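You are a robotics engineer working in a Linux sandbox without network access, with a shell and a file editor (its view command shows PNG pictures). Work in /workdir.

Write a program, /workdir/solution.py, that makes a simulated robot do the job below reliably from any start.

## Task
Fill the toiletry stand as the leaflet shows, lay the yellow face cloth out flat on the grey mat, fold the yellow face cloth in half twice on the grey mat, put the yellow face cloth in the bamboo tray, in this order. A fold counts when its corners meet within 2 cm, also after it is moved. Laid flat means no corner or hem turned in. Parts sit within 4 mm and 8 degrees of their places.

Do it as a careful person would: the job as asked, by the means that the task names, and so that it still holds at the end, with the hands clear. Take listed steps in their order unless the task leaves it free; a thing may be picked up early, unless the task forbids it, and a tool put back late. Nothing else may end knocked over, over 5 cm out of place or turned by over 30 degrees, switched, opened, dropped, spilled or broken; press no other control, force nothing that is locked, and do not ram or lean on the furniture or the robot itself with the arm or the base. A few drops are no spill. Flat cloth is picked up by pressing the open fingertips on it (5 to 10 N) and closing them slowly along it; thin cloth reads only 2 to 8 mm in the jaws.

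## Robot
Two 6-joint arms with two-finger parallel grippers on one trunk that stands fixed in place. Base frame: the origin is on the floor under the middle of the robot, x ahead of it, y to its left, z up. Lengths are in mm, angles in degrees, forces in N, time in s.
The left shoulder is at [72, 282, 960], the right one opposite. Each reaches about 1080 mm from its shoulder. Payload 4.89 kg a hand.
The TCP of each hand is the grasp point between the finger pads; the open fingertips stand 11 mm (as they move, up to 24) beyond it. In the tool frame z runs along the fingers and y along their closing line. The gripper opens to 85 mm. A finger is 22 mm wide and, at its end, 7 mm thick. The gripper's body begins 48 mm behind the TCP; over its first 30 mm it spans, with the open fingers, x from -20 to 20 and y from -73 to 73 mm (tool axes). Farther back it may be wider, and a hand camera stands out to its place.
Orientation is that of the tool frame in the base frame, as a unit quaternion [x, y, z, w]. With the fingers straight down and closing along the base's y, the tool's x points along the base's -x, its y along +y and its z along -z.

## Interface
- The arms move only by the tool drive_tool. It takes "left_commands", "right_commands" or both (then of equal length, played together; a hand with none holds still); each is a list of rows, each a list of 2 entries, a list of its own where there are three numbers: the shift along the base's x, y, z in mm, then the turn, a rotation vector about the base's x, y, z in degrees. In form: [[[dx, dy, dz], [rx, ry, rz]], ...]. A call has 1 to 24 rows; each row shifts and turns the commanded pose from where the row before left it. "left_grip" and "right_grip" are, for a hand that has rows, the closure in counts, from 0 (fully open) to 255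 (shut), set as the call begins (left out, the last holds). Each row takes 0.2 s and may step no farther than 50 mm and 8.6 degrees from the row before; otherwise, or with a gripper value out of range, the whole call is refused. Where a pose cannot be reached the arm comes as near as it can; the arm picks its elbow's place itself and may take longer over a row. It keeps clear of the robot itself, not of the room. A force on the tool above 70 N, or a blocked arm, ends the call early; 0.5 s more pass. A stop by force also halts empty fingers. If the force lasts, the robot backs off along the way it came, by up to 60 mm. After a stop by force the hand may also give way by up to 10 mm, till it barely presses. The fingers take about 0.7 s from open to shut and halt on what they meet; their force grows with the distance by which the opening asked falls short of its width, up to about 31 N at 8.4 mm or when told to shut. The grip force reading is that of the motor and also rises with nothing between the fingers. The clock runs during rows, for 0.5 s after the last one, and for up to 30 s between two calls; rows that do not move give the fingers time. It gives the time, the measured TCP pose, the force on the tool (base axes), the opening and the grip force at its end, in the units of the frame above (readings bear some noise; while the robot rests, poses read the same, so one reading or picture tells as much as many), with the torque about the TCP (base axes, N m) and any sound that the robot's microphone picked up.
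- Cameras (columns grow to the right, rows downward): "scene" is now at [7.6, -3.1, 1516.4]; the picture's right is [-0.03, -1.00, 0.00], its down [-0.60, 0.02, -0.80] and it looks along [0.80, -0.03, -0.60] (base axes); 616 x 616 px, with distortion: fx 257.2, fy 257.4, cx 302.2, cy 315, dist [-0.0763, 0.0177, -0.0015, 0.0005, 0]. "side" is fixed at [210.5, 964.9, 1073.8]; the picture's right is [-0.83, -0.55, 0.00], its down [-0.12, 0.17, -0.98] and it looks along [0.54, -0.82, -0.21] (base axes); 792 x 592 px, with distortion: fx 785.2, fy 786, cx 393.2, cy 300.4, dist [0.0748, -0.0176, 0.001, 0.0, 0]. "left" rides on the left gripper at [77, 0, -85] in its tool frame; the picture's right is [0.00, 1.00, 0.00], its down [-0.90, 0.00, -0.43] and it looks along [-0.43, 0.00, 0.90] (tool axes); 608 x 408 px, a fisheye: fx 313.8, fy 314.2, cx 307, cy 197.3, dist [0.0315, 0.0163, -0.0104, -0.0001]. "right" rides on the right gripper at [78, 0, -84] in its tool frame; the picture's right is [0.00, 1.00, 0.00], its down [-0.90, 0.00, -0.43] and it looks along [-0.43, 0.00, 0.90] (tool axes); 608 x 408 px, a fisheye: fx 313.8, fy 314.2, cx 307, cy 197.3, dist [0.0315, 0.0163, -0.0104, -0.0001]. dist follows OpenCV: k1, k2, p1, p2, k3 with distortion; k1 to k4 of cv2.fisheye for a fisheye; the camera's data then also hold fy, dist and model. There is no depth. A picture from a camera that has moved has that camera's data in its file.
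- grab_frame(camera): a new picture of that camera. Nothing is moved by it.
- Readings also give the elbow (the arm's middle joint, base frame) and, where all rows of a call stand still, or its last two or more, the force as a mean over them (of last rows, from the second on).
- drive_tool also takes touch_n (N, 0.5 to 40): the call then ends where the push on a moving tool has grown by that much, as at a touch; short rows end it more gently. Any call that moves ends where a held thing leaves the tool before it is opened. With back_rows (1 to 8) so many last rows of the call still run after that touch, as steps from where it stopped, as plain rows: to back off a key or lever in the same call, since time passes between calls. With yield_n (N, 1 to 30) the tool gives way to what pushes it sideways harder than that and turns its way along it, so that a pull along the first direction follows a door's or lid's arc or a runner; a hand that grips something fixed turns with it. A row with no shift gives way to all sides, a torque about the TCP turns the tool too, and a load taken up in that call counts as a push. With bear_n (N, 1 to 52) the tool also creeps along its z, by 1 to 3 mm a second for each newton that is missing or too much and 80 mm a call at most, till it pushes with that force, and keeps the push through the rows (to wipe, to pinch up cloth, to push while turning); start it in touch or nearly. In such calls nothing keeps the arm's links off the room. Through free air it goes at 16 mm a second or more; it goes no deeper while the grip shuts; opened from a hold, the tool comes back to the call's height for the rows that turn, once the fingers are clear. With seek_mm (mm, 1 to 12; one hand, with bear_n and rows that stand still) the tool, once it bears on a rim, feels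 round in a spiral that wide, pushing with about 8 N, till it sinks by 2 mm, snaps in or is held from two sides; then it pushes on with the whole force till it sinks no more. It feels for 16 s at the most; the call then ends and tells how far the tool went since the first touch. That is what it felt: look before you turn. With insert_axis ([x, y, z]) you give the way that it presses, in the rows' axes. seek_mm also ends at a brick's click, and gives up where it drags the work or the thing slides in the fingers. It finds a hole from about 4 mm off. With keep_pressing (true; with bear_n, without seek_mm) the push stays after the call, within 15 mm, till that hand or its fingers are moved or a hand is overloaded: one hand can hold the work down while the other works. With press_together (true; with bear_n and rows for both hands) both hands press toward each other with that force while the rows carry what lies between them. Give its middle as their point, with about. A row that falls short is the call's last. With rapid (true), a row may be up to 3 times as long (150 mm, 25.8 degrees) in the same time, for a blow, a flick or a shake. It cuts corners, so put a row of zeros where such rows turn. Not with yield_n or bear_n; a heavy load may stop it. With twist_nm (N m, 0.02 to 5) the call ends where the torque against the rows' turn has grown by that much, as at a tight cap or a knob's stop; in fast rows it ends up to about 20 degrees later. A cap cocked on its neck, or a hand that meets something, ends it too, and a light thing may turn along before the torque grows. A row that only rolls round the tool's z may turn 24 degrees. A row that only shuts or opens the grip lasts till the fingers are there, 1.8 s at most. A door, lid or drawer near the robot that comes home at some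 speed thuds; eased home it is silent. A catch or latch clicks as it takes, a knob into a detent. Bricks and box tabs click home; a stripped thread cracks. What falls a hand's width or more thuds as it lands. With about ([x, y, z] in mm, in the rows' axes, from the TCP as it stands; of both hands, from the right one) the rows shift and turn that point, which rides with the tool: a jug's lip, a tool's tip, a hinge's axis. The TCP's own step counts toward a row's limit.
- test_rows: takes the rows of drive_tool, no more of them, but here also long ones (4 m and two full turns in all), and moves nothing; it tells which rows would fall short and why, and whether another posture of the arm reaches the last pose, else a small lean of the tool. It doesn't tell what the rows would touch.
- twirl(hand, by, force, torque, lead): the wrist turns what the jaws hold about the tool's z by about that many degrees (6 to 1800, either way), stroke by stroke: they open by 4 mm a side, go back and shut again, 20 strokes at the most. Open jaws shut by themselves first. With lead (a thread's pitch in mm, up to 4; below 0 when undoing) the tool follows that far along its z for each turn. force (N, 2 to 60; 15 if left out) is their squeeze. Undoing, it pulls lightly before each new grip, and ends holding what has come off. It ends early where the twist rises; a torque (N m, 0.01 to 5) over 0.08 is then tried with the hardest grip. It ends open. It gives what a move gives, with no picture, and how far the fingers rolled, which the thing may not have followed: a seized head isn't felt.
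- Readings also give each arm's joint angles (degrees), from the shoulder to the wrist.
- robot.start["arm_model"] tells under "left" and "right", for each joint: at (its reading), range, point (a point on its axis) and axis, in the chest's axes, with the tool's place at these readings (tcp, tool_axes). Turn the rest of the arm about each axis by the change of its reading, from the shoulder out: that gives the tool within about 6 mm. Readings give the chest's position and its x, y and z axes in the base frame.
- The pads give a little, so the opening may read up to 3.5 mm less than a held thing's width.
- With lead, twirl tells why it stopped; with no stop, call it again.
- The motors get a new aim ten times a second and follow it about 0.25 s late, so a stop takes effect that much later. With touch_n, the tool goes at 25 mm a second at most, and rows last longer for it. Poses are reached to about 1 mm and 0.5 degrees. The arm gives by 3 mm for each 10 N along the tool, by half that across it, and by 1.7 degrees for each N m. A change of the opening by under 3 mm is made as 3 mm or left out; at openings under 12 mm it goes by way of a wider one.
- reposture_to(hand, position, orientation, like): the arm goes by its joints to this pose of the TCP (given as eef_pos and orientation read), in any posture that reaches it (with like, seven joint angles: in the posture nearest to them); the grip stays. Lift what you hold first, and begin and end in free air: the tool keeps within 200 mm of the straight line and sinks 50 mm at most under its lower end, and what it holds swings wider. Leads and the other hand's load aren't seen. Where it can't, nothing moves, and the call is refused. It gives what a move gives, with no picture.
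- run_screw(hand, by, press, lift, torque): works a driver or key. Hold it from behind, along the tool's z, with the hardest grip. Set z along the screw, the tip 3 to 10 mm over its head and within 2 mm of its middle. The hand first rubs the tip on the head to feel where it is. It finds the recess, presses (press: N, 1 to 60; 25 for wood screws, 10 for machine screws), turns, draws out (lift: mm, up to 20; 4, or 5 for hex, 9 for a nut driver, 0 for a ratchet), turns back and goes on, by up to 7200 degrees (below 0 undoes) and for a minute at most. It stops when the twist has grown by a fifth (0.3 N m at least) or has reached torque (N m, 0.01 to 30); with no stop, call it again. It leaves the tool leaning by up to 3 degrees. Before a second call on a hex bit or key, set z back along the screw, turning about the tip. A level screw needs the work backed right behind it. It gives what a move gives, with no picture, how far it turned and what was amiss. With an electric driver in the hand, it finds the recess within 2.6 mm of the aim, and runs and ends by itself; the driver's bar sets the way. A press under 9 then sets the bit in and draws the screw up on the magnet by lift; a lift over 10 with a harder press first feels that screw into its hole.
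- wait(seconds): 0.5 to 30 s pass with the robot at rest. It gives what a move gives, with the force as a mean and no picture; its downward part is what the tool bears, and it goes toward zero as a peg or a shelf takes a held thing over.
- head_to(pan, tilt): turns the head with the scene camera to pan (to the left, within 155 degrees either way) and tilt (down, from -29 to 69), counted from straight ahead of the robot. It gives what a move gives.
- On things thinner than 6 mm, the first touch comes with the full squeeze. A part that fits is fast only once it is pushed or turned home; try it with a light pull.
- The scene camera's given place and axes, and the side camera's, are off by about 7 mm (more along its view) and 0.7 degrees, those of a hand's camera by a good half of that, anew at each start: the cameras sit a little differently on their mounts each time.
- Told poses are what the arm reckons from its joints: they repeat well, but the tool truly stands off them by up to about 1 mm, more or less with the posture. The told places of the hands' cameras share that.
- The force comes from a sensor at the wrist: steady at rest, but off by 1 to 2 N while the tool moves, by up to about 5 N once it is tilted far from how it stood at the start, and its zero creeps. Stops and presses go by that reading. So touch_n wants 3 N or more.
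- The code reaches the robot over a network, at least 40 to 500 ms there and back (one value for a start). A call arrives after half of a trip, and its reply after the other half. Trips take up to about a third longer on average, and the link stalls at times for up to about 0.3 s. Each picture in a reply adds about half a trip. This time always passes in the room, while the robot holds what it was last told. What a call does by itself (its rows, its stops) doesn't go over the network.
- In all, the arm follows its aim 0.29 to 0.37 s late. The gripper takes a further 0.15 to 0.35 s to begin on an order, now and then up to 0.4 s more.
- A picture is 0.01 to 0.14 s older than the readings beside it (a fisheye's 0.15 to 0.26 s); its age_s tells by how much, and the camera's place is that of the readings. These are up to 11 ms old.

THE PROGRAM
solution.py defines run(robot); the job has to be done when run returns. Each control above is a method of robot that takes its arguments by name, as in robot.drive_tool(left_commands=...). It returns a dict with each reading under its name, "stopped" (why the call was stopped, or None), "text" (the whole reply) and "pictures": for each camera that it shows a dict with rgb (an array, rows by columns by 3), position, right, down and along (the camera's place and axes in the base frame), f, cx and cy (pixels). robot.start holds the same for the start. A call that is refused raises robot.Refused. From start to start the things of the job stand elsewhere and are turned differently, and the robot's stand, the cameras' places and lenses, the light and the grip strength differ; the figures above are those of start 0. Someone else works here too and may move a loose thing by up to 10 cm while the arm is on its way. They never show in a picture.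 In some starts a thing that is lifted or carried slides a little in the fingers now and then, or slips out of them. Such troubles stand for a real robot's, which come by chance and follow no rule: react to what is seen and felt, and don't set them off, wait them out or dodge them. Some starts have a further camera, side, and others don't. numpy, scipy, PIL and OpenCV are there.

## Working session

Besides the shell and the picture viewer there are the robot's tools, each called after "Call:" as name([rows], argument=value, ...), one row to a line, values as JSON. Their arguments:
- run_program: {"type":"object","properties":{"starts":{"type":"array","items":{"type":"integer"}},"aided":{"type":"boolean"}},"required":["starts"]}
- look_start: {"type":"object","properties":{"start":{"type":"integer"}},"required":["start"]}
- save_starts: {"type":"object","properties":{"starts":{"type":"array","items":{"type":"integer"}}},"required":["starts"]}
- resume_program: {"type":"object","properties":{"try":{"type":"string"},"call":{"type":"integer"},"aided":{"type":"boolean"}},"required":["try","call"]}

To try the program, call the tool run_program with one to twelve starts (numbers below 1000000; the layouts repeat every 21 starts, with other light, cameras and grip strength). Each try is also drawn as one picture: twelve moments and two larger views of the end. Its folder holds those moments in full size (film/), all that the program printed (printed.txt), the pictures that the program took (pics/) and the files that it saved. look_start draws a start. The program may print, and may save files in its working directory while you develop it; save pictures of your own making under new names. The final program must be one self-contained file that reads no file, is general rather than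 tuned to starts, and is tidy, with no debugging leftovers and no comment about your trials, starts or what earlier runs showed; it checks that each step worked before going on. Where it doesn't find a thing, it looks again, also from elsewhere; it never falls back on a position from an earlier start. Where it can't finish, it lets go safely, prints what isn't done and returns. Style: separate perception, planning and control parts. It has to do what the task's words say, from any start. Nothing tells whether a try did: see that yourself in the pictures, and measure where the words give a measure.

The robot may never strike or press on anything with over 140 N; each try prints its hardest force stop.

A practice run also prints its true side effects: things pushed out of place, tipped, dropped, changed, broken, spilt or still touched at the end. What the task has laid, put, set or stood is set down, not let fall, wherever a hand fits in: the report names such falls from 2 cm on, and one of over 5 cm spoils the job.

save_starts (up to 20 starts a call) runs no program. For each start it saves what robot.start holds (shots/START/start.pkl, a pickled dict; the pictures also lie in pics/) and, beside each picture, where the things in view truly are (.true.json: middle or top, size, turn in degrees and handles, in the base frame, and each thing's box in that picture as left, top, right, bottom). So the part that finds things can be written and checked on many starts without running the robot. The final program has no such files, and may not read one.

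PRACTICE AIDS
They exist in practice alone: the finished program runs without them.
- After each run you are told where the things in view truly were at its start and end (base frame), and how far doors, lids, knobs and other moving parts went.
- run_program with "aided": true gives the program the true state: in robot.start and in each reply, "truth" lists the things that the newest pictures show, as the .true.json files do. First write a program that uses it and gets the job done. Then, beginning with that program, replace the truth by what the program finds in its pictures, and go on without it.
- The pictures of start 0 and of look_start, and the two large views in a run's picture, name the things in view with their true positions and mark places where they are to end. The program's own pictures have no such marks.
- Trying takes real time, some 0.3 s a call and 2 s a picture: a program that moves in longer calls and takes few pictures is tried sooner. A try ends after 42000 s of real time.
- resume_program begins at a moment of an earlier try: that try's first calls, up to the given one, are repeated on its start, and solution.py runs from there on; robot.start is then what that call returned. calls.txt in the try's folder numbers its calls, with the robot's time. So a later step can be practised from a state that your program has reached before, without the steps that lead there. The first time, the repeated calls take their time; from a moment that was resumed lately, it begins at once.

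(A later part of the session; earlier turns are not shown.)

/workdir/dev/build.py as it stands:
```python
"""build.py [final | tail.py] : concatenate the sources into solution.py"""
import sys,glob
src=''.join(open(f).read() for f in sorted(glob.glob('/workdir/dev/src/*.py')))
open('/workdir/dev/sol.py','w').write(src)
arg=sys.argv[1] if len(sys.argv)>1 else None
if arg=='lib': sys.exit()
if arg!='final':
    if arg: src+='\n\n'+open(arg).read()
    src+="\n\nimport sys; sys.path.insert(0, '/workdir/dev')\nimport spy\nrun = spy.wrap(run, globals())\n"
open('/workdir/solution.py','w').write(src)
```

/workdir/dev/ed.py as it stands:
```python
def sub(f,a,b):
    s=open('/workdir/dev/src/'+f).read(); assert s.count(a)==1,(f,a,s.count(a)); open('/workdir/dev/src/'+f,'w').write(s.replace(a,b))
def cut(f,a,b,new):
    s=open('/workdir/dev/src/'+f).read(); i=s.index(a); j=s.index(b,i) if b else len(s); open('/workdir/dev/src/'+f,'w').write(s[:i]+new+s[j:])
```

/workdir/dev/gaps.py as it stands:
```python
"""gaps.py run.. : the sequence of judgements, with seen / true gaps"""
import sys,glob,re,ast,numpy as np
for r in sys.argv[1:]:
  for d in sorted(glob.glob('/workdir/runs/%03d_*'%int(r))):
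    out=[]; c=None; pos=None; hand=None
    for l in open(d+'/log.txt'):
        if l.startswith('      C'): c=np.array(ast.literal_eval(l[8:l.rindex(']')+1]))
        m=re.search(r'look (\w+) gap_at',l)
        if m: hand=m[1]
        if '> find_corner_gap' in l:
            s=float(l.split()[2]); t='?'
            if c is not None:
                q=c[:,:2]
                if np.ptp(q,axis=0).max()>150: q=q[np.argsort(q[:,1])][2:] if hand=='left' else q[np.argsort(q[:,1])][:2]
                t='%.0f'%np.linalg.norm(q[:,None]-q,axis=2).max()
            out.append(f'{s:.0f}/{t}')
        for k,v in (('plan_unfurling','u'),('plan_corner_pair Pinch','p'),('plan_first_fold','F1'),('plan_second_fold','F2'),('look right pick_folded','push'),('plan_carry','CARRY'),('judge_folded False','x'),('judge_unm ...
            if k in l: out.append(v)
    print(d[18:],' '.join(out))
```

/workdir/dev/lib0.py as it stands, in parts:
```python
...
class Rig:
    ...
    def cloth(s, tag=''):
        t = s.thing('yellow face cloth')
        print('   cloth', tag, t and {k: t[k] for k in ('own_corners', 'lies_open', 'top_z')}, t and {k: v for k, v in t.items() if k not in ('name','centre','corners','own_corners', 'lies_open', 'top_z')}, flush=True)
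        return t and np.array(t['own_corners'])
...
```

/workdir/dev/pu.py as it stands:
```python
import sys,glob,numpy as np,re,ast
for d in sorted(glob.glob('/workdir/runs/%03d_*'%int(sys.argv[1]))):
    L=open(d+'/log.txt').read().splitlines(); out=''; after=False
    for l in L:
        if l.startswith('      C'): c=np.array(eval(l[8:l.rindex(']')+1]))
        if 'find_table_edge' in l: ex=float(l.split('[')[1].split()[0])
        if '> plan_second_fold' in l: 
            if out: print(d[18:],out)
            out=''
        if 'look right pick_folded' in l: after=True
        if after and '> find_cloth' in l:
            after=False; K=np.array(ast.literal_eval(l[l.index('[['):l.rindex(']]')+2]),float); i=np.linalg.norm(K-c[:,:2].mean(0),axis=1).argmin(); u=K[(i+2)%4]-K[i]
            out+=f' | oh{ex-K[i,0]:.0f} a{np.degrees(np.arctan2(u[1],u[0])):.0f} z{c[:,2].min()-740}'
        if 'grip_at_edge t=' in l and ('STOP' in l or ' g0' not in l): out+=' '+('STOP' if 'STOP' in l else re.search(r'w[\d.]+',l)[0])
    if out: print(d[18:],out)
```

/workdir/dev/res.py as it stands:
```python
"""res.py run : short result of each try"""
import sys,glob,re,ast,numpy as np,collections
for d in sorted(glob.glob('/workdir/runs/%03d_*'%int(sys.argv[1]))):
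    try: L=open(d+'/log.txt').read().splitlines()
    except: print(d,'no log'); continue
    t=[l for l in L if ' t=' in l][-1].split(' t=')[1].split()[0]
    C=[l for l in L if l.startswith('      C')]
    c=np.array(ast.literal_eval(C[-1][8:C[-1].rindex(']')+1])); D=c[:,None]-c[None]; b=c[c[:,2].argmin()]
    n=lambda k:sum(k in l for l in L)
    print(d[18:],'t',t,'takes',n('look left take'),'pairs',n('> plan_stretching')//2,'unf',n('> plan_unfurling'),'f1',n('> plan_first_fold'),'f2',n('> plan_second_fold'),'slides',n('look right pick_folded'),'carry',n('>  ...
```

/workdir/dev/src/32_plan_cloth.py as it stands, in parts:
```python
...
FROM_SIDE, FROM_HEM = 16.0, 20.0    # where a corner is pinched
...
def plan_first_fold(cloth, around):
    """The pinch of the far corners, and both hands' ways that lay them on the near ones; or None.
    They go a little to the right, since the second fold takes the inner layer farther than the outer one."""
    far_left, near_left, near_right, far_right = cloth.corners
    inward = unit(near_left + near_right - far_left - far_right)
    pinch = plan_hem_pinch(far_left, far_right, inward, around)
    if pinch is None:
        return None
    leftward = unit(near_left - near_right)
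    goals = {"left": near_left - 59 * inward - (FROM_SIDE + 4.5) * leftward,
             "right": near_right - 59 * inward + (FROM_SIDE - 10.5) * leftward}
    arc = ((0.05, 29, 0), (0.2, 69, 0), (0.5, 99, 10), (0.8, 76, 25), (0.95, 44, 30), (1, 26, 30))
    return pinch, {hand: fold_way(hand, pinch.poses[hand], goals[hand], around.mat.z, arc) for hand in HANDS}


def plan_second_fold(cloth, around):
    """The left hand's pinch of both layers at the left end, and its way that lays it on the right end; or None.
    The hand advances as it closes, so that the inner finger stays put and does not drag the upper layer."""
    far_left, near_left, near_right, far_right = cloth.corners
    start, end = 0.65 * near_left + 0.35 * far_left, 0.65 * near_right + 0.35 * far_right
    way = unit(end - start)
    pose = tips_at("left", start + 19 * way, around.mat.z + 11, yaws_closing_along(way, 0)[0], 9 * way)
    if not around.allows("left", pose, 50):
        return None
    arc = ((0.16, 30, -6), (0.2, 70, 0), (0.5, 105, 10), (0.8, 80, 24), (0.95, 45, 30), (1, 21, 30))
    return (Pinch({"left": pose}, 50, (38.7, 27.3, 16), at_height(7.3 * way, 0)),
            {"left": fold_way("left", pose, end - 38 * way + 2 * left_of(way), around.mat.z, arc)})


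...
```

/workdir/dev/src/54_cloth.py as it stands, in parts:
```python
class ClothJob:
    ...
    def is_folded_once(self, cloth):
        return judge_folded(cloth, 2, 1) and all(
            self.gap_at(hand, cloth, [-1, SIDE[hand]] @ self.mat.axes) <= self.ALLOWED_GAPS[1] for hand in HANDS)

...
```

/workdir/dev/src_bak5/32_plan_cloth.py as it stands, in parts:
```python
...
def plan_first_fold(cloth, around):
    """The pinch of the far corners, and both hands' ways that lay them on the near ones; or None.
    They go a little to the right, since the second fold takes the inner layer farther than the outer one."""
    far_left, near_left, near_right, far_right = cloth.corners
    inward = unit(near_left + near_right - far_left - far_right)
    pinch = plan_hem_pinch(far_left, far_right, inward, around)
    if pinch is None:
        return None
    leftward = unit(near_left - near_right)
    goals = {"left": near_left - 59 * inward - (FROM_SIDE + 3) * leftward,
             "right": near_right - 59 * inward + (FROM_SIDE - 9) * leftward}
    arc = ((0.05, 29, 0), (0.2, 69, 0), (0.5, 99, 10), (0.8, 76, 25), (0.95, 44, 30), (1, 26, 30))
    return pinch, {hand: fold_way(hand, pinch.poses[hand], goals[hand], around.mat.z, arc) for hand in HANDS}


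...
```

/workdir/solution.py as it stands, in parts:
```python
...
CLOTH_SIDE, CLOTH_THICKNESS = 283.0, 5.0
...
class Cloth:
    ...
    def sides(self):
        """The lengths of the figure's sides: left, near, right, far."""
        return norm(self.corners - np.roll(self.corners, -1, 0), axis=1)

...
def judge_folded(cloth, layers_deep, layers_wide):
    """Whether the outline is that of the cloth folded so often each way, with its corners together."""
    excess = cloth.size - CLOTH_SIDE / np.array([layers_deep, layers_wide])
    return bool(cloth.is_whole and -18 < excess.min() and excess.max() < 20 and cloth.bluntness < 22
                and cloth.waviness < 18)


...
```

```bash
cd /workdir/dev; cp ../solution.py final_073.py; python3 - <<'E'
from ed import *
sub('32_plan_cloth.py','(FROM_SIDE + 4.5) * leftward','(FROM_SIDE + 3) * leftward')
sub('32_plan_cloth.py','near_right - 59 * inward + (FROM_SIDE - 10.5) * leftward','near_right - 61 * inward + (FROM_SIDE - 9) * leftward')
sub('32_plan_cloth.py','end - 38 * way','end - 39 * way')
sub('54_cloth.py','''        return judge_folded(cloth, 2, 1) and all(
''','''        """The near side's length tells of a lower corner that the upper layer overshoots and hides."""
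        return judge_folded(cloth, 2, 1) and cloth.sides[1] < CLOTH_SIDE + 13 and all(
''')
E
python3 build.py
```

```text
(no output)
```

Call:
run_program(starts=[14,16,18,19,24,32,33,34,37,39,40,50], aided=true)

```text
start 14: the program ran to its end; ended at 808 s after 325 calls; force stops 0; side effects: none; picture: runs/074_start14/film.png
truly, at the start (base frame, mm): toiletry stand middle [777.0, 167.0, 751.0], turned -86.0 degrees; footed soap dish middle [842.0, 298.0, 756.0], turned 88.0 degrees; shampoo bottle middle [748.0, 343.0, 782.0], turned -15.0 degrees; shower gel bottle middle [809.0, 414.0, 782.0], turned -46.0 degrees; lotion bottle middle [739.0, 440.0, 782.0], turned 87.0 degrees; tooth mug middle [679.0, 335.0, 777.0], turned 31.0 degrees; round guest soap middle [912.0, 289.0, 750.0], turned 84.0 degrees; yellow face cloth middle [1024.0, -378.0, 760.0], its own corners [[1072.0, -285.0, 743.0], [1077.0, -424.0, 743.0], [1046.0, -481.0, 743.0], [904.0, -308.0, 748.0]], 35% lying open; grey mat top [785.0, -100.0, 743.0], turned -90.0 degrees; bamboo tray top [712.0, -460.0, 746.0], turned -83.0 degrees; bamboo tray middle [712.0, -460.0, 753.0], turned -83.0 degrees
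truly, at the end (base frame, mm): toiletry stand middle [777.0, 167.0, 751.0], turned -86.0 degrees; footed soap dish middle [661.0, 160.0, 762.0], turned 138.0 degrees; shampoo bottle middle [728.0, 165.0, 788.0], turned 175.0 degrees; shower gel bottle middle [782.0, 167.0, 788.0], turned -65.0 degrees; lotion bottle middle [836.0, 171.0, 788.0], turned 118.0 degrees; tooth mug middle [898.0, 175.0, 783.0], turned 22.0 degrees; round guest soap middle [662.0, 161.0, 782.0], turned 70.0 degrees; yellow face cloth middle [713.0, -458.0, 758.0], its own corners [[650.0, -524.0, 767.0], [653.0, -540.0, 759.0], [658.0, -537.0, 754.0], [654.0, -527.0, 749.0]], 27% lying open; grey mat top [785.0, -100.0, 743.0], turned -90.0 degrees; bamboo tray top [712.0, -460.0, 746.0], turned -83.0 degrees; bamboo tray middle [712.0, -460.0, 753.0], turned -83.0 degrees

start 16: the program ran to its end; ended at 972 s after 405 calls; force stops 0; side effects: none; picture: runs/074_start16/film.png
truly, at the start (base frame, mm): toiletry stand middle [829.0, 240.0, 751.0], turned -92.0 degrees; footed soap dish middle [664.0, 357.0, 756.0], turned -79.0 degrees; shampoo bottle middle [744.0, 400.0, 782.0], turned -69.0 degrees; shower gel bottle middle [671.0, 482.0, 782.0], turned -145.0 degrees; lotion bottle middle [748.0, 334.0, 782.0], turned -99.0 degrees; tooth mug middle [940.0, 330.0, 777.0], turned -12.0 degrees; round guest soap middle [846.0, 348.0, 750.0], turned 95.0 degrees; yellow face cloth middle [995.0, -306.0, 761.0], its own corners [[1086.0, -242.0, 743.0], [1024.0, -367.0, 743.0], [983.0, -409.0, 745.0], [909.0, -193.0, 748.0]], 36% lying open; grey mat top [785.0, 0.0, 743.0], turned -90.0 degrees; bamboo tray top [723.0, -348.0, 746.0], turned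 -99.0 degrees; bamboo tray middle [723.0, -348.0, 753.0], turned -99.0 degrees
truly, at the end (base frame, mm): toiletry stand middle [829.0, 240.0, 751.0], turned -92.0 degrees; footed soap dish middle [714.0, 245.0, 762.0], turned -88.0 degrees; shampoo bottle middle [780.0, 242.0, 788.0], turned -82.0 degrees; shower gel bottle middle [834.0, 240.0, 788.0], turned -164.0 degrees; lotion bottle middle [888.0, 238.0, 788.0], turned -58.0 degrees; tooth mug middle [950.0, 235.0, 783.0], turned -3.0 degrees; round guest soap middle [715.0, 245.0, 782.0], turned 87.0 degrees; yellow face cloth middle [719.0, -345.0, 758.0], its own corners [[642.0, -392.0, 767.0], [643.0, -406.0, 762.0], [640.0, -401.0, 755.0], [640.0, -395.0, 749.0]], 27% lying open; grey mat top [785.0, 0.0, 743.0], turned -90.0 degrees; bamboo tray top [723.0, -348.0, 746.0], turned -99.0 degrees; bamboo tray middle [723.0, -348.0, 753.0], turned -99.0 degrees

start 18: the program ran to its end; ended at 1597 s after 624 calls; force stops 0; side effects: none; picture: runs/074_start18/film.png
truly, at the start (base frame, mm): toiletry stand middle [781.0, 240.0, 751.0], turned -92.0 degrees; footed soap dish middle [872.0, 550.0, 756.0], turned 164.0 degrees; shampoo bottle middle [742.0, 471.0, 782.0], turned -96.0 degrees; shower gel bottle middle [821.0, 321.0, 782.0], turned 25.0 degrees; lotion bottle middle [794.0, 411.0, 782.0], turned -176.0 degrees; tooth mug middle [906.0, 384.0, 777.0], turned 86.0 degrees; round guest soap middle [708.0, 346.0, 750.0], turned 131.0 degrees; yellow face cloth middle [977.0, -346.0, 758.0], its own corners [[1054.0, -269.0, 743.0], [1008.0, -408.0, 743.0], [958.0, -449.0, 743.0], [880.0, -239.0, 748.0]], 36% lying open; grey mat top [785.0, 0.0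, 743.0], turned -90.0 degrees; bamboo tray top [724.0, -328.0, 746.0], turned -94.0 degrees; bamboo tray middle [724.0, -328.0, 753.0], turned -94.0 degrees
truly, at the end (base frame, mm): toiletry stand middle [781.0, 240.0, 751.0], turned -92.0 degrees; footed soap dish middle [666.0, 245.0, 762.0], turned 139.0 degrees; shampoo bottle middle [732.0, 242.0, 788.0], turned -116.0 degrees; shower gel bottle middle [787.0, 240.0, 788.0], turned 49.0 degrees; lotion bottle middle [840.0, 238.0, 788.0], turned 171.0 degrees; tooth mug middle [902.0, 235.0, 783.0], turned 76.0 degrees; round guest soap middle [666.0, 244.0, 782.0], turned 120.0 degrees; yellow face cloth middle [724.0, -325.0, 758.0], its own corners [[646.0, -377.0, 768.0], [652.0, -391.0, 759.0], [649.0, -388.0, 754.0], [646.0, -374.0, 750.0]], 27% lying open; grey mat top [785.0, 0.0, 743.0], turned -90.0 degrees; bamboo tray top [724.0, -328.0, 746.0], turned -94.0 degrees; bamboo tray middle [724.0, -328.0, 753.0], turned -94.0 degrees

start 19: the program ran to its end; ended at 723 s after 297 calls; force stops 0; side effects: none; picture: runs/074_start19/film.png
truly, at the start (base frame, mm): toiletry stand middle [775.0, 260.0, 751.0], turned -89.0 degrees; footed soap dish middle [667.0, 360.0, 756.0], turned 22.0 degrees; shampoo bottle middle [966.0, 478.0, 782.0], turned -62.0 degrees; shower gel bottle middle [807.0, 361.0, 782.0], turned -13.0 degrees; lotion bottle middle [625.0, 465.0, 782.0], turned 27.0 degrees; tooth mug middle [1026.0, 393.0, 777.0], turned 40.0 degrees; round guest soap middle [815.0, 480.0, 750.0], turned 106.0 degrees; yellow face cloth middle [1031.0, -323.0, 758.0], its own corners [[1095.0, -231.0, 743.0], [1068.0, -380.0, 743.0], [1029.0, -424.0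, 743.0], [923.0, -237.0, 748.0]], 34% lying open; grey mat top [785.0, 0.0, 743.0], turned -90.0 degrees; bamboo tray top [709.0, -342.0, 746.0], turned -82.0 degrees; bamboo tray middle [709.0, -342.0, 753.0], turned -82.0 degrees
truly, at the end (base frame, mm): toiletry stand middle [775.0, 260.0, 751.0], turned -89.0 degrees; footed soap dish middle [660.0, 257.0, 762.0], turned 13.0 degrees; shampoo bottle middle [726.0, 259.0, 788.0], turned -80.0 degrees; shower gel bottle middle [780.0, 259.0, 788.0], turned -23.0 degrees; lotion bottle middle [834.0, 260.0, 788.0], turned 10.0 degrees; tooth mug middle [896.0, 262.0, 783.0], turned 31.0 degrees; round guest soap middle [661.0, 257.0, 782.0], turned 88.0 degrees; yellow face cloth middle [706.0, -337.0, 758.0], its own corners [[646.0, -408.0, 768.0], [652.0, -417.0, 761.0], [648.0, -415.0, 755.0], [643.0, -405.0, 751.0]], 27% lying open; grey mat top [785.0, 0.0, 743.0], turned -90.0 degrees; bamboo tray top [709.0, -342.0, 746.0], turned -82.0 degrees; bamboo tray middle [709.0, -342.0, 753.0], turned -82.0 degrees

start 24: the program ran to its end; ended at 1276 s after 568 calls; force stops 0; side effects: none; picture: runs/074_start24/film.png
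truly, at the start (base frame, mm): toiletry stand middle [830.0, 259.0, 751.0], turned -92.0 degrees; footed soap dish middle [657.0, 424.0, 756.0], turned 131.0 degrees; shampoo bottle middle [660.0, 340.0, 782.0], turned -54.0 degrees; shower gel bottle middle [830.0, 439.0, 782.0], turned 71.0 degrees; lotion bottle middle [958.0, 441.0, 782.0], turned 173.0 degrees; tooth mug middle [756.0, 391.0, 777.0], turned -58.0 degrees; round guest soap middle [765.0, 519.0, 750.0], turned -3.0 degrees; yellow face cloth middle [961.0, -360.0, 758.0], its own corners [[1036.0, -285.0, 743.0], [993.0, -421.0, 745.0], [951.0, -463.0, 743.0], [859.0, -261.0, 748.0]], 36% lying open; grey mat top [785.0, 0.0, 743.0], turned -90.0 degrees; bamboo tray top [733.0, -318.0, 746.0], turned -84.0 degrees; bamboo tray middle [733.0, -318.0, 753.0], turned -84.0 degrees
truly, at the end (base frame, mm): toiletry stand middle [830.0, 259.0, 751.0], turned -92.0 degrees; footed soap dish middle [715.0, 264.0, 762.0], turned 118.0 degrees; shampoo bottle middle [781.0, 261.0, 788.0], turned -44.0 degrees; shower gel bottle middle [835.0, 259.0, 788.0], turned 59.0 degrees; lotion bottle middle [889.0, 257.0, 788.0], turned 160.0 degrees; tooth mug middle [951.0, 254.0, 783.0], turned -66.0 degrees; round guest soap middle [715.0, 264.0, 782.0], turned -27.0 degrees; yellow face cloth middle [731.0, -316.0, 759.0], its own corners [[669.0, -380.0, 776.0], [677.0, -393.0, 761.0], [671.0, -394.0, 756.0], [669.0, -391.0, 750.0]], 27% lying open; grey mat top [785.0, 0.0, 743.0], turned -90.0 degrees; bamboo tray top [733.0, -318.0, 746.0], turned -84.0 degrees

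start 32: the program ran to its end; ended at 1015 s after 430 calls; force stops 0; side effects: none; picture: runs/074_start32/film.png
truly, at the start (base frame, mm): toiletry stand middle [841.0, 236.0, 751.0], turned -91.0 degrees; footed soap dish middle [823.0, 554.0, 756.0], turned -127.0 degrees; shampoo bottle middle [978.0, 445.0, 782.0], turned 73.0 degrees; shower gel bottle middle [631.0, 358.0, 782.0], turned -128.0 degrees; lotion bottle middle [802.0, 311.0, 782.0], turned 77.0 degrees; tooth mug middle [793.0, 409.0, 777.0], turned -134.0 degrees; round guest soap middle [946.0, 362.0, 750.0], turned -151.0 degrees; yellow face cloth middle [983.0, -288.0, 760.0], its own corners [[1027.0, -190.0, 743.0], [1036.0, -332.0, 743.0], [1013.0, -389.0, 743.0], [862.0, -219.0, 747.0]], 34% lying open; grey mat top [785.0, 0.0, 743.0], turned -90.0 degrees; bamboo tray top [711.0, -346.0, 746.0], turned -99.0 degrees; bamboo tray middle [711.0, -346.0, 753.0], turned -99.0 degrees
truly, at the end (base frame, mm): toiletry stand middle [841.0, 236.0, 751.0], turned -91.0 degrees; footed soap dish middle [726.0, 238.0, 762.0], turned -153.0 degrees; shampoo bottle middle [792.0, 237.0, 788.0], turned 58.0 degrees; shower gel bottle middle [845.0, 236.0, 788.0], turned -135.0 degrees; lotion bottle middle [899.0, 236.0, 788.0], turned 133.0 degrees; tooth mug middle [961.0, 234.0, 783.0], turned -145.0 degrees; round guest soap middle [727.0, 237.0, 782.0], turned -162.0 degrees; yellow face cloth middle [710.0, -344.0, 762.0], its own corners [[636.0, -404.0, 760.0], [633.0, -392.0, 771.0], [633.0, -399.0, 749.0], [640.0, -405.0, 755.0]], 26% lying open; grey mat top [785.0, 0.0, 743.0], turned -90.0 degrees; bamboo tray top [711.0, -346.0, 746.0], turned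 -99.0 degrees; bamboo tray middle [711.0, -346.0, 753.0], turned -99.0 degrees

start 33: the program ran to its end; ended at 814 s after 427 calls; force stops 0; side effects: none; picture: runs/074_start33/film.png
truly, at the start (base frame, mm): toiletry stand middle [844.0, 271.0, 751.0], turned -87.0 degrees; footed soap dish middle [622.0, 362.0, 756.0], turned -157.0 degrees; shampoo bottle middle [849.0, 511.0, 782.0], turned -83.0 degrees; shower gel bottle middle [719.0, 388.0, 782.0], turned 169.0 degrees; lotion bottle middle [787.0, 391.0, 782.0], turned -61.0 degrees; tooth mug middle [667.0, 462.0, 777.0], turned 98.0 degrees; round guest soap middle [874.0, 375.0, 750.0], turned -109.0 degrees; yellow face cloth middle [1027.0, -274.0, 758.0], its own corners [[1089.0, -184.0, 743.0], [1075.0, -328.0, 743.0], [1038.0, -378.0, 743.0], [910.0, -193.0, 748.0]], 36% lying open; grey mat top [785.0, 0.0, 743.0], turned -90.0 degrees; bamboo tray top [733.0, -352.0, 746.0], turned -93.0 degrees; bamboo tray middle [733.0, -352.0, 753.0], turned -93.0 degrees
truly, at the end (base frame, mm): toiletry stand middle [846.0, 270.0, 751.0], turned -87.0 degrees; footed soap dish middle [733.0, 263.0, 762.0], turned -178.0 degrees; shampoo bottle middle [797.0, 267.0, 788.0], turned -100.0 degrees; shower gel bottle middle [851.0, 269.0, 788.0], turned 160.0 degrees; lotion bottle middle [905.0, 272.0, 788.0], turned -69.0 degrees; tooth mug middle [968.0, 276.0, 783.0], turned 85.0 degrees; round guest soap middle [732.0, 264.0, 782.0], turned -118.0 degrees; yellow face cloth middle [736.0, -352.0, 759.0], its own corners [[664.0, -420.0, 755.0], [656.0, -407.0, 763.0], [667.0, -406.0, 776.0], [661.0, -408.0, 749.0]], 27% lying open; grey mat top [785.0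, 0.0, 743.0], turned -90.0 degrees; bamboo tray top [733.0, -352.0, 746.0], turned -93.0 degrees; bamboo tray middle [733.0, -352.0, 753.0], turned -93.0 degrees

start 34: the program ran to its end; ended at 2081 s after 812 calls; force stops 0; side effects: none; picture: runs/074_start34/film.png
truly, at the start (base frame, mm): toiletry stand middle [792.0, 290.0, 751.0], turned -90.0 degrees; footed soap dish middle [688.0, 591.0, 756.0], turned 78.0 degrees; shampoo bottle middle [865.0, 470.0, 782.0], turned 87.0 degrees; shower gel bottle middle [760.0, 409.0, 782.0], turned 111.0 degrees; lotion bottle middle [802.0, 493.0, 782.0], turned -149.0 degrees; tooth mug middle [835.0, 572.0, 777.0], turned -87.0 degrees; round guest soap middle [947.0, 445.0, 750.0], turned 18.0 degrees; yellow face cloth middle [988.0, -304.0, 759.0], its own corners [[1043.0, -212.0, 743.0], [1039.0, -354.0, 743.0], [1006.0, -409.0, 743.0], [867.0, -231.0, 748.0]], 36% lying open; grey mat top [785.0, 50.0, 743.0], turned -90.0 degrees; bamboo tray top [715.0, -256.0, 746.0], turned -88.0 degrees; bamboo tray middle [715.0, -256.0, 753.0], turned -88.0 degrees
truly, at the end (base frame, mm): toiletry stand middle [792.0, 290.0, 751.0], turned -90.0 degrees; footed soap dish middle [677.0, 290.0, 762.0], turned 51.0 degrees; shampoo bottle middle [743.0, 291.0, 788.0], turned 72.0 degrees; shower gel bottle middle [797.0, 290.0, 788.0], turned 101.0 degrees; lotion bottle middle [851.0, 290.0, 788.0], turned -164.0 degrees; tooth mug middle [912.0, 290.0, 783.0], turned -104.0 degrees; round guest soap middle [678.0, 290.0, 782.0], turned 4.0 degrees; yellow face cloth middle [714.0, -255.0, 759.0], its own corners [[654.0, -329.0, 754.0], [648.0, -325.0, 749.0], [643.0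, -314.0, 765.0], [658.0, -329.0, 760.0]], 27% lying open; grey mat top [785.0, 50.0, 743.0], turned -90.0 degrees; bamboo tray top [715.0, -257.0, 746.0], turned -88.0 degrees

start 37: the program ran to its end; ended at 1613 s after 642 calls; force stops 0; side effects: none; picture: runs/074_start37/film.png
truly, at the start (base frame, mm): toiletry stand middle [829.0, 240.0, 751.0], turned -92.0 degrees; footed soap dish middle [664.0, 357.0, 756.0], turned -79.0 degrees; shampoo bottle middle [744.0, 400.0, 782.0], turned -69.0 degrees; shower gel bottle middle [671.0, 482.0, 782.0], turned -145.0 degrees; lotion bottle middle [748.0, 334.0, 782.0], turned -99.0 degrees; tooth mug middle [940.0, 330.0, 777.0], turned -12.0 degrees; round guest soap middle [846.0, 348.0, 750.0], turned 95.0 degrees; yellow face cloth middle [995.0, -306.0, 761.0], its own corners [[1086.0, -242.0, 743.0], [1024.0, -367.0, 743.0], [983.0, -409.0, 745.0], [909.0, -193.0, 748.0]], 36% lying open; grey mat top [785.0, 0.0, 743.0], turned -90.0 degrees; bamboo tray top [723.0, -348.0, 746.0], turned -99.0 degrees; bamboo tray middle [723.0, -348.0, 753.0], turned -99.0 degrees
truly, at the end (base frame, mm): toiletry stand middle [829.0, 240.0, 751.0], turned -92.0 degrees; footed soap dish middle [715.0, 244.0, 762.0], turned -88.0 degrees; shampoo bottle middle [780.0, 242.0, 788.0], turned -81.0 degrees; shower gel bottle middle [835.0, 240.0, 788.0], turned -164.0 degrees; lotion bottle middle [888.0, 238.0, 788.0], turned -59.0 degrees; tooth mug middle [949.0, 235.0, 783.0], turned -3.0 degrees; round guest soap middle [714.0, 244.0, 782.0], turned 87.0 degrees; yellow face cloth middle [721.0, -347.0, 758.0], its own corners [[645.0, -408.0, 761.0], [643.0, -395.0,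 767.0], [642.0, -400.0, 749.0], [648.0, -407.0, 755.0]], 27% lying open; grey mat top [785.0, 0.0, 743.0], turned -90.0 degrees; bamboo tray top [723.0, -348.0, 746.0], turned -99.0 degrees; bamboo tray middle [723.0, -348.0, 753.0], turned -99.0 degrees

start 39: the program ran to its end; ended at 640 s after 304 calls; force stops 0; side effects: none; picture: runs/074_start39/film.png
truly, at the start (base frame, mm): toiletry stand middle [781.0, 240.0, 751.0], turned -92.0 degrees; footed soap dish middle [872.0, 550.0, 756.0], turned 164.0 degrees; shampoo bottle middle [742.0, 471.0, 782.0], turned -96.0 degrees; shower gel bottle middle [821.0, 321.0, 782.0], turned 25.0 degrees; lotion bottle middle [794.0, 411.0, 782.0], turned -176.0 degrees; tooth mug middle [906.0, 384.0, 777.0], turned 86.0 degrees; round guest soap middle [708.0, 346.0, 750.0], turned 131.0 degrees; yellow face cloth middle [977.0, -346.0, 758.0], its own corners [[1054.0, -269.0, 743.0], [1008.0, -408.0, 743.0], [958.0, -449.0, 743.0], [880.0, -239.0, 748.0]], 36% lying open; grey mat top [785.0, 0.0, 743.0], turned -90.0 degrees; bamboo tray top [724.0, -328.0, 746.0], turned -94.0 degrees; bamboo tray middle [724.0, -328.0, 753.0], turned -94.0 degrees
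truly, at the end (base frame, mm): toiletry stand middle [781.0, 240.0, 751.0], turned -92.0 degrees; footed soap dish middle [666.0, 245.0, 762.0], turned 139.0 degrees; shampoo bottle middle [732.0, 242.0, 788.0], turned -119.0 degrees; shower gel bottle middle [787.0, 240.0, 788.0], turned 59.0 degrees; lotion bottle middle [840.0, 238.0, 788.0], turned 171.0 degrees; tooth mug middle [902.0, 235.0, 783.0], turned 76.0 degrees; round guest soap middle [668.0, 245.0, 782.0], turned 119.0 degrees; yellow face cloth middle [723.0, -330.0, 758.0], its own corners [[655.0, -397.0, 761.0], [651.0, -383.0, 771.0], [648.0, -394.0, 749.0], [656.0, -397.0, 755.0]], 27% lying open; grey mat top [785.0, 0.0, 743.0], turned -90.0 degrees; bamboo tray top [724.0, -328.0, 746.0], turned -94.0 degrees; bamboo tray middle [724.0, -328.0, 753.0], turned -94.0 degrees

start 40: the program ran to its end; ended at 873 s after 375 calls; force stops 0; side effects: none; picture: runs/074_start40/film.png
truly, at the start (base frame, mm): toiletry stand middle [775.0, 260.0, 751.0], turned -89.0 degrees; footed soap dish middle [667.0, 360.0, 756.0], turned 22.0 degrees; shampoo bottle middle [966.0, 478.0, 782.0], turned -62.0 degrees; shower gel bottle middle [807.0, 361.0, 782.0], turned -13.0 degrees; lotion bottle middle [625.0, 465.0, 782.0], turned 27.0 degrees; tooth mug middle [1026.0, 393.0, 777.0], turned 40.0 degrees; round guest soap middle [815.0, 480.0, 750.0], turned 106.0 degrees; yellow face cloth middle [1031.0, -323.0, 758.0], its own corners [[1095.0, -231.0, 743.0], [1068.0, -380.0, 743.0], [1029.0, -424.0, 743.0], [923.0, -237.0, 748.0]], 34% lying open; grey mat top [785.0, 0.0, 743.0], turned -90.0 degrees; bamboo tray top [709.0, -342.0, 746.0], turned -82.0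 degrees; bamboo tray middle [709.0, -342.0, 753.0], turned -82.0 degrees
truly, at the end (base frame, mm): toiletry stand middle [775.0, 260.0, 751.0], turned -89.0 degrees; footed soap dish middle [660.0, 257.0, 762.0], turned 13.0 degrees; shampoo bottle middle [726.0, 259.0, 788.0], turned -86.0 degrees; shower gel bottle middle [780.0, 261.0, 788.0], turned -22.0 degrees; lotion bottle middle [834.0, 261.0, 788.0], turned 10.0 degrees; tooth mug middle [896.0, 262.0, 783.0], turned 31.0 degrees; round guest soap middle [659.0, 259.0, 782.0], turned 88.0 degrees; yellow face cloth middle [707.0, -343.0, 758.0], its own corners [[651.0, -424.0, 756.0], [649.0, -424.0, 762.0], [647.0, -410.0, 774.0], [647.0, -414.0, 749.0]], 27% lying open; grey mat top [785.0, 0.0, 743.0], turned -90.0 degrees; bamboo tray top [709.0, -342.0, 746.0], turned -82.0 degrees; bamboo tray middle [709.0, -342.0, 753.0], turned -82.0 degrees

start 50: the program ran to its end; ended at 1367 s after 575 calls; force stops 0; side effects: none; picture: runs/074_start50/film.png
truly, at the start (base frame, mm): toiletry stand middle [794.0, 245.0, 751.0], turned -86.0 degrees; footed soap dish middle [729.0, 392.0, 756.0], turned -69.0 degrees; shampoo bottle middle [836.0, 382.0, 782.0], turned -71.0 degrees; shower gel bottle middle [783.0, 554.0, 782.0], turned 116.0 degrees; lotion bottle middle [964.0, 499.0, 782.0], turned -131.0 degrees; tooth mug middle [931.0, 383.0, 777.0], turned 141.0 degrees; round guest soap middle [721.0, 489.0, 750.0], turned 74.0 degrees; yellow face cloth middle [1015.0, -328.0, 759.0], its own corners [[1077.0, -239.0, 743.0], [1065.0, -377.0, 743.0], [1033.0, -432.0, 743.0], [897.0, -248.0, 748.0]], 36% lying open; grey mat top [785.0, 0.0, 743.0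], turned -90.0 degrees; bamboo tray top [715.0, -334.0, 746.0], turned -88.0 degrees; bamboo tray middle [715.0, -334.0, 753.0], turned -88.0 degrees
truly, at the end (base frame, mm): toiletry stand middle [794.0, 245.0, 751.0], turned -86.0 degrees; footed soap dish middle [680.0, 238.0, 762.0], turned -83.0 degrees; shampoo bottle middle [744.0, 242.0, 788.0], turned -83.0 degrees; shower gel bottle middle [800.0, 246.0, 788.0], turned 92.0 degrees; lotion bottle middle [853.0, 249.0, 788.0], turned -148.0 degrees; tooth mug middle [915.0, 253.0, 783.0], turned 133.0 degrees; round guest soap middle [680.0, 240.0, 782.0], turned 53.0 degrees; yellow face cloth middle [712.0, -333.0, 760.0], its own corners [[654.0, -401.0, 749.0], [644.0, -390.0, 772.0], [646.0, -407.0, 759.0], [652.0, -408.0, 754.0]], 26% lying open; grey mat top [785.0, 0.0, 743.0], turned -90.0 degrees; bamboo tray top [715.0, -334.0, 746.0], turned -88.0 degrees; bamboo tray middle [715.0, -334.0, 753.0], turned -88.0 degrees
```

```bash
cd /workdir/dev; python3 res.py 74 | cut -c1-170; python3 gaps.py 74 | cut -c1-330; python3 stages.py 74 | tail -4; python3 pu.py 074 | cut -c1-150
```

```text
start14 t 808 takes 9 pairs 2 unf 1 f1 1 f2 1 slides 1 carry 1 xy 16 3d 20 [[4, -10, 5], [-1, -13, 10], [-4, 3, 18]] ['Done: the stand is filled, and the folded cloth lie
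start16 t 972 takes 6 pairs 5 unf 3 f1 2 f2 2 slides 1 carry 1 xy 14 3d 18 [[0, -6, 6], [3, -11, 13], [2, 3, 18]] ['Done: the stand is filled, and the folded cloth lies i
start18 t 1597 takes 6 pairs 11 unf 8 f1 3 f2 3 slides 3 carry 3 xy 18 3d 20 [[3, -14, 4], [6, -17, 9], [0, -3, 18]] ['Done: the stand is filled, and the folded cloth lie
start19 t 722 takes 6 pairs 3 unf 2 f1 1 f2 1 slides 1 carry 1 xy 15 3d 18 [[5, -10, 4], [9, -12, 10], [3, -3, 17]] ['Done: the stand is filled, and the folded cloth lies
start24 t 1276 takes 6 pairs 9 unf 7 f1 3 f2 3 slides 2 carry 2 xy 15 3d 28 [[2, -3, 6], [8, -2, 11], [0, 11, 26]] ['Done: the stand is filled, and the folded cloth lies 
start32 t 1014 takes 6 pairs 5 unf 4 f1 2 f2 2 slides 3 carry 2 xy 15 3d 23 [[7, -6, 6], [3, -5, 11], [0, 7, 22]] ['Done: the stand is filled, and the folded cloth lies i
start33 t 814 takes 9 pairs 2 unf 1 f1 1 f2 1 slides 1 carry 1 xy 15 3d 28 [[3, -12, 6], [-5, 1, 14], [6, 2, 27]] ['Done: the stand is filled, and the folded cloth lies i
start34 t 2081 takes 7 pairs 16 unf 10 f1 5 f2 4 slides 5 carry 3 xy 21 3d 22 [[6, -4, 5], [10, -4, 11], [-5, 11, 16]] ['Done: the stand is filled, and the folded cloth l
start37 t 1613 takes 6 pairs 16 unf 5 f1 5 f2 2 slides 1 carry 1 xy 13 3d 19 [[6, -7, 6], [3, -8, 12], [1, 5, 18]] ['Done: the stand is filled, and the folded cloth lies 
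start39 t 640 takes 7 pairs 3 unf 1 f1 1 f2 1 slides 1 carry 1 xy 15 3d 25 [[8, -3, 6], [7, -3, 12], [3, 11, 22]] ['Done: the stand is filled, and the folded cloth lies i
start40 t 873 takes 6 pairs 7 unf 3 f1 1 f2 1 slides 1 carry 1 xy 15 3d 25 [[4, -10, 7], [2, -10, 13], [0, 4, 25]] ['Done: the stand is filled, and the folded cloth lies 
start50 t 1367 takes 6 pairs 6 unf 7 f1 3 f2 3 slides 3 carry 2 xy 20 3d 27 [[-2, -7, 5], [-8, -6, 10], [-10, 11, 23]] ['Done: the stand is filled, and the folded cloth l
start14 u p F1 14/13 4/5 F2 12/14 push CARRY 17/16
start16 u p p F1 2/3 2/5 F2 19/21 x u u p p F1 6/5 4/4 F2 15/13 push CARRY 16/14
start18 u u u p F1 11/12 11/11 F2 15/15 push CARRY 18/17 u u p u p F1 10/11 4/9 F2 14/17 push CARRY 21/17 u u p F1 9/12 4/12 F2 12/19 push CARRY 16/18
start19 u u p F1 7/9 8/7 F2 12/12 push CARRY 11/15
start24 u p F1 11/14 9/8 F2 2/9 push CARRY 22/17 u u p u p p F1 15/17 3/2 F2 29/27 x u u u p F1 3/5 4/3 F2 10/15 push CARRY 17/15
start32 u u p F1 3/4 6/8 F2 13/14 push CARRY 21/18 u u p F1 9/9 14/14 F2 11/12 push push CARRY 14/15
start33 u p F1 16/17 12/10 F2 14/14 push CARRY 16/15
start34 u p F1 29/60 p p p u p F1 2/1 4/2 F2 16/17 push CARRY 22/20 u u u u p F1 5/5 6/4 F2 17/14 push CARRY 27/22 u u p F1 6/8 10/8 F2 10/11 push x u u p p F1 3/6 6/4 F2 4/13 push push CARRY 15/21
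start37 u p p u p F1 x p p p F1 p p p u p p F1 8/13 16/17 F2 20/23 x u u p p F1 3/11 25/25 p p F1 11/9 4/6 F2 10/12 push CARRY 15/13
start39 u p p F1 6/7 10/5 F2 13/12 push CARRY 10/15
start40 u u p p p u p F1 11/10 3/7 F2 10/12 push CARRY 16/15
start50 u p F1 7/7 4/4 F2 13/14 push x u u u p F1 11/13 16/14 F2 12/13 push CARRY 20/18 u u u p F1 12/9 4/7 F2 10/12 push CARRY 17/20
half 28 mean [[3.4, -8.1, 11.0], [9.1, -3.9, 8.9]] sd [[15.6, 4.0, 4.4], [16.1, 6.6, 3.2]]
fold2 27 mean [[4.2, -3.9, 5.6], [5.1, -8.5, 10.7], [2.2, 3.8, 21.0]] sd [[4.3, 4.3, 1.1], [6.2, 4.7, 1.5], [3.9, 5.4, 4.0]]
push 23 mean [[1.5, -6.8, 9.3], [-1.3, -9.7, 14.6], [-4.4, 1.5, 26.3]] sd [[3.7, 3.9, 3.8], [4.5, 4.5, 4.0], [4.4, 4.8, 6.5]]
tray 19 mean [[4.4, -7.0, 5.6], [2.3, -6.8, 11.5], [-1.8, 6.1, 20.8]] sd [[3.0, 4.2, 1.0], [5.7, 4.8, 1.4], [4.0, 5.3, 3.2]]
start14  | oh46 a4 z-18 w9.6
start16  | oh39 a10 z-12 w9.2
start18  | oh40 a5 z-12 w9.6
start18  | oh38 a7 z-3 w9.2
start18  | oh36 a6 z-15 w9.2
start19  | oh34 a7 z-14 w9.2
start24  | oh39 a7 z-14 w10.6
start24  | oh34 a10 z-13 w10.6
start32  | oh39 a6 z-5 w10.5
start32  | oh30 a4 z0 | oh34 a1 z-1 w10.5
start33  | oh42 a5 z-4 w10.4
start34  | oh44 a3 z-6 w10.9
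start34  | oh42 a4 z-8 w11.2
start34  | oh6 a18 z4
start34  | oh24 a18 z-6 | oh37 a9 z-11 w10.9
start37  | oh42 a5 z-6 w10.8
start39  | oh38 a5 z-8 w10.3
start40  | oh43 a5 z-8 w9.2
start50  | oh12 a25 z3
start50  | oh44 a5 z-7 w9.7
start50  | oh40 a5 z-15 w9.7
```

```bash
cd /workdir/dev; python3 f1c.py 74; diff src_bak5/32_plan_cloth.py src/32_plan_cloth.py | grep -E 'goals|right"|end -'
```

```text
lx ly rx ry | dnear near-285 dNRx dNRy dNLx dNLy bottommoved far near left right
[[  0 -12   4 -11   7   9  15  -9  13  -2  17   2   2  -3  -2]
 [ -9 -16   5 -11  11  12  14 -11  16   0  15   0   0   5   1]
 [ -4 -12  10 -10   7  10  15  -9  15  -2  15   3   3  -2  -1]
 [ -1 -11   1  -9   6  10  15  -9  14  -3  15   2   4  -2  -3]
 [ -8 -15   5  -9   9  10  12  -4  20   5  14  -2   1  -7  -6]
 [  0 -12   8  -7   6   9  17  -7  13  -1  17   3   3  -3   1]
 [  0  -9  13  -6   4   4  12  -5  13  -1  12  -3   0  -6  -6]
 [  1 -14   6  -6  10   9  11  -9  11   1  10   3  -1  -6  -8]
 [ -5  -9   3  -6   6   8  13  -6  14   0  13  -1   2  -1  -6]
 [ -2  -8   6  -5   4   7  11  -3  14   1  12   1   3   0  -5]
 [ -1  -9   5  -5   4   7  16  -9  15  -5  16   2   3   2  -3]
 [ -5  -8   5  -5   5   7  14  -8   8  -3  14   3   2  -5  -3]
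 [ 60  -5  63  -5  -9  -9  12   8  13  -1  14   4   0  -3  -4]
 [-10  -8   3  -4   1   6  16  -4   9  -3  15  -4   5  -4  -2]
 [ 10  -8  17  -4   0   2  17  -4  11  -4  16   1   2  -2   5]
 [ -2  -5   1  -4   1   4  15  -5  13  -4  14  -9   3  -5  -5]
 [ -5  -8   4  -4   5   6  18  -7  13  -2  18   1   1   1   2]
 [ -1  -5   3  -3   5   8  14  -8  14  -3  15   4   3  -3   0]
 [  3  -4   1  -3   1   3  13  -5   9  -4  13   3   2  -6  -7]
 [ -1  -1   0  -2   2   5  13  -5  13  -3  13   2   3  -5  -1]
 [ -3  -6   3  -2   3   4  16  -7  14  -4  16   1   1  -2  -2]
 [  0  -7   5  -2   9   6  19  -8  15   1  19  -2  -3   0   5]
 [ -2  -4   8  -2   2   5  13  -3  13  -1  13   0   3  -5  -6]
 [  4  -4   4  -2   1   4  18  -5  14  -4  20   3   3   0   4]
 [ 17  -2   0   2  -1   1  17  -1  11  -2  18  -3   2   5   2]
 [  2  -2   5   2   2   3  17  -3  10   0  16  -8   0  -6   3]
 [  4 -10   0  25  -2  -1  18  -2   9  -3  19  -5   1  -3   4]]
4 -0.4958009094380396 3.648483084852995 -1.1061101631725851
5 -0.506630590699967 3.546764399056237 0.8205630918536665
7 0.3240588121982225 3.8058343369095824 0.625
<              "right": near_right - 59 * inward + (FROM_SIDE - 9) * leftward}
>              "right": near_right - 61 * inward + (FROM_SIDE - 9) * leftward}
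<             {"left": fold_way("left", pose, end - 40 * way + 2 * left_of(way), around.mat.z, arc)})
>             {"left": fold_way("left", pose, end - 39 * way + 2 * left_of(way), around.mat.z, arc)})
```

```bash
cd /workdir/dev; awk '/> plan_first_fold/{n++} n==1{print; k++} k>34{exit}' ../runs/074_start19/log.txt | cut -c1-230
```

```text
   > plan_first_fold (Pinch({left:Pose([912.4 128.  774.4] y89 l[-0. -0.]), right:Pose([ 911.3 -126.9  774.4] y89 l[0. 0.])}, 42.00, (16.00), (0.00, 0.00, 0.00)), {left:(Pose([902.  128.  794.4] y89 l[ 0. -0.]), Pose([870.8 128.1 
[238] pinch t=570 L[912.2 127.8 819.7] y89 l[0 0] F[0 0 0] w42.4 g0 R[ 912.1 -127.   820.4] y90 l[0 0] F[0 0 0] w42.4 g0
[239] look left pinch
   > judge_unmoved True
[240] pinch t=573 L[912.2 128.  775.4] y89 l[0 0] F[0 0 1] w42.4 g0 R[ 911.2 -127.2  774.2] y89 l[0 0] F[0 0 1] w42.4 g0 touch_n=7.0
[241] pinch t=575 L[912.3 128.4 768.3] y89 l[0 0] F[1 0 3] w42.4 g0 R[ 911.4 -127.2  768.5] y89 l[0 0] F[0 0 3] w42.8 g0 bear_n=7.0
      C [[646, 149, 746], [932, 138, 745], [929, -142, 746], [646, -139, 746]] 1.0 754
[242] pinch t=576 L[912.  128.1 767.5] y89 l[0 0] F[0 0 6] w42.8 g0 R[ 911.5 -127.1  768. ] y89 l[0 0] F[0 0 7] w42.8 g2 bear_n=7.0
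[243] pinch t=579 L[910.7 127.5 769.7] y89 l[0 0] F[-4  0  7] w14.5 g2 R[ 910.1 -126.8  770.2] y89 l[0 0] F[-3  1  7] w14.1 g2 bear_n=7.0
      C [[658, 146, 746], [915, 138, 745], [915, -142, 746], [658, -142, 746]] 0.97 763
[244] pinch t=582 L[911.4 127.5 769.6] y89 l[0 0] F[-2  0  6] w4.0 g39 R[ 911.3 -127.   770.3] y89 l[0 0] F[0 0 6] w4.0 g40
      C [[662, 146, 746], [912, 138, 745], [912, -141, 746], [662, -141, 746]] 0.94 765
[245] pinch t=584 L[911.9 127.5 780. ] y89 l[0 0] F[1 0 0] w4.0 g39 R[ 911.1 -127.8  780.6] y89 l[0 0] F[ 0  1 -1] w4.0 g40
      C [[662, 146, 746], [913, 138, 756], [911, -142, 756], [662, -141, 746]] 0.93 775
[246] lead t=588 L[693.5 128.1 788.7] y89 l[30  0] F[ 1 -1  1] w4.0 g40 R[ 698.8 -133.8  787.7] y89 l[30  1] F[ 1  3 -2] w4.0 g39
      C [[662, 146, 746], [706, 139, 769], [711, -148, 768], [662, -141, 746]] 0.53 784
[247] release t=590 L[693.5 128.2 788.7] y89 l[30  0] F[1 1 1] w25.2 g0 R[ 698.7 -133.9  787.8] y89 l[30  1] F[ 2  1 -2] w25.2 g0
      C [[662, 146, 746], [693, 117, 798], [717, -139, 775], [662, -141, 746]] 0.53 798
[248] release t=592 L[662.8 128.5 908.1] y89 l[30  0] F[2 1 0] w25.2 g0 R[ 669.  -134.8  907.6] y89 l[30  1] F[ 1  0 -2] w25.2 g0
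      C [[662, 146, 746], [661, 137, 761], [667, -147, 755], [662, -142, 746]] 0.53 763
[249] locate_cloth t=596 L[ 675.3    9.4 1118.2] y0 l[6 0] F[1 1 0] w85.3 g0 R[ 584.3 -429.6 1042.8] y-0 l[0 0] F[ 0  1 -1] w85.3 g0
[250] look left locate_cloth
   > find_cloth Cloth([141.8 289.5] b6.6 w5.2 whole=True [[802, 146], [660, 143], [665, -149], [806, -141]])
   > judge_folded True
   > plan_close_look Pose([704.2 100.7 808.3] y-44 l[-7.  7.])
[251] gap_at t=601 L[704.  100.4 808.7] y-44 l[-7  7] F[0 0 0] w85.3 g0 R[ 586.2 -430.4 1042.1] y-0 l[0 0] F[0 1 0] w85.3 g0
[252] look left gap_at
   > find_cloth Cloth(at [731.6  57.6] whole=False)
   > find_top_edge ([659.1 108.7], [-0.1 -1. ])
   > find_top_edge ([694.8 141. ], [1.  0.1])
   > find_corner_gap 7.43
   > plan_close_look Pose([ 706.2 -104.6  808.3] y47 l[-7. -7.])
[253] gap_at t=606 L[ 585.2  429.4 1042.3] y0 l[0 0] F[0 0 0] w85.3 g0 R[ 705.8 -104.1  808.7] y47 l[-7 -8] F[0 0 0] w85.3 g0
[254] look right gap_at
   > find_cloth Cloth([105.9 123.6] b6.5 w39.2 whole=False [[777, 4], [702, -8], [665, -149], [790, -96]])
```

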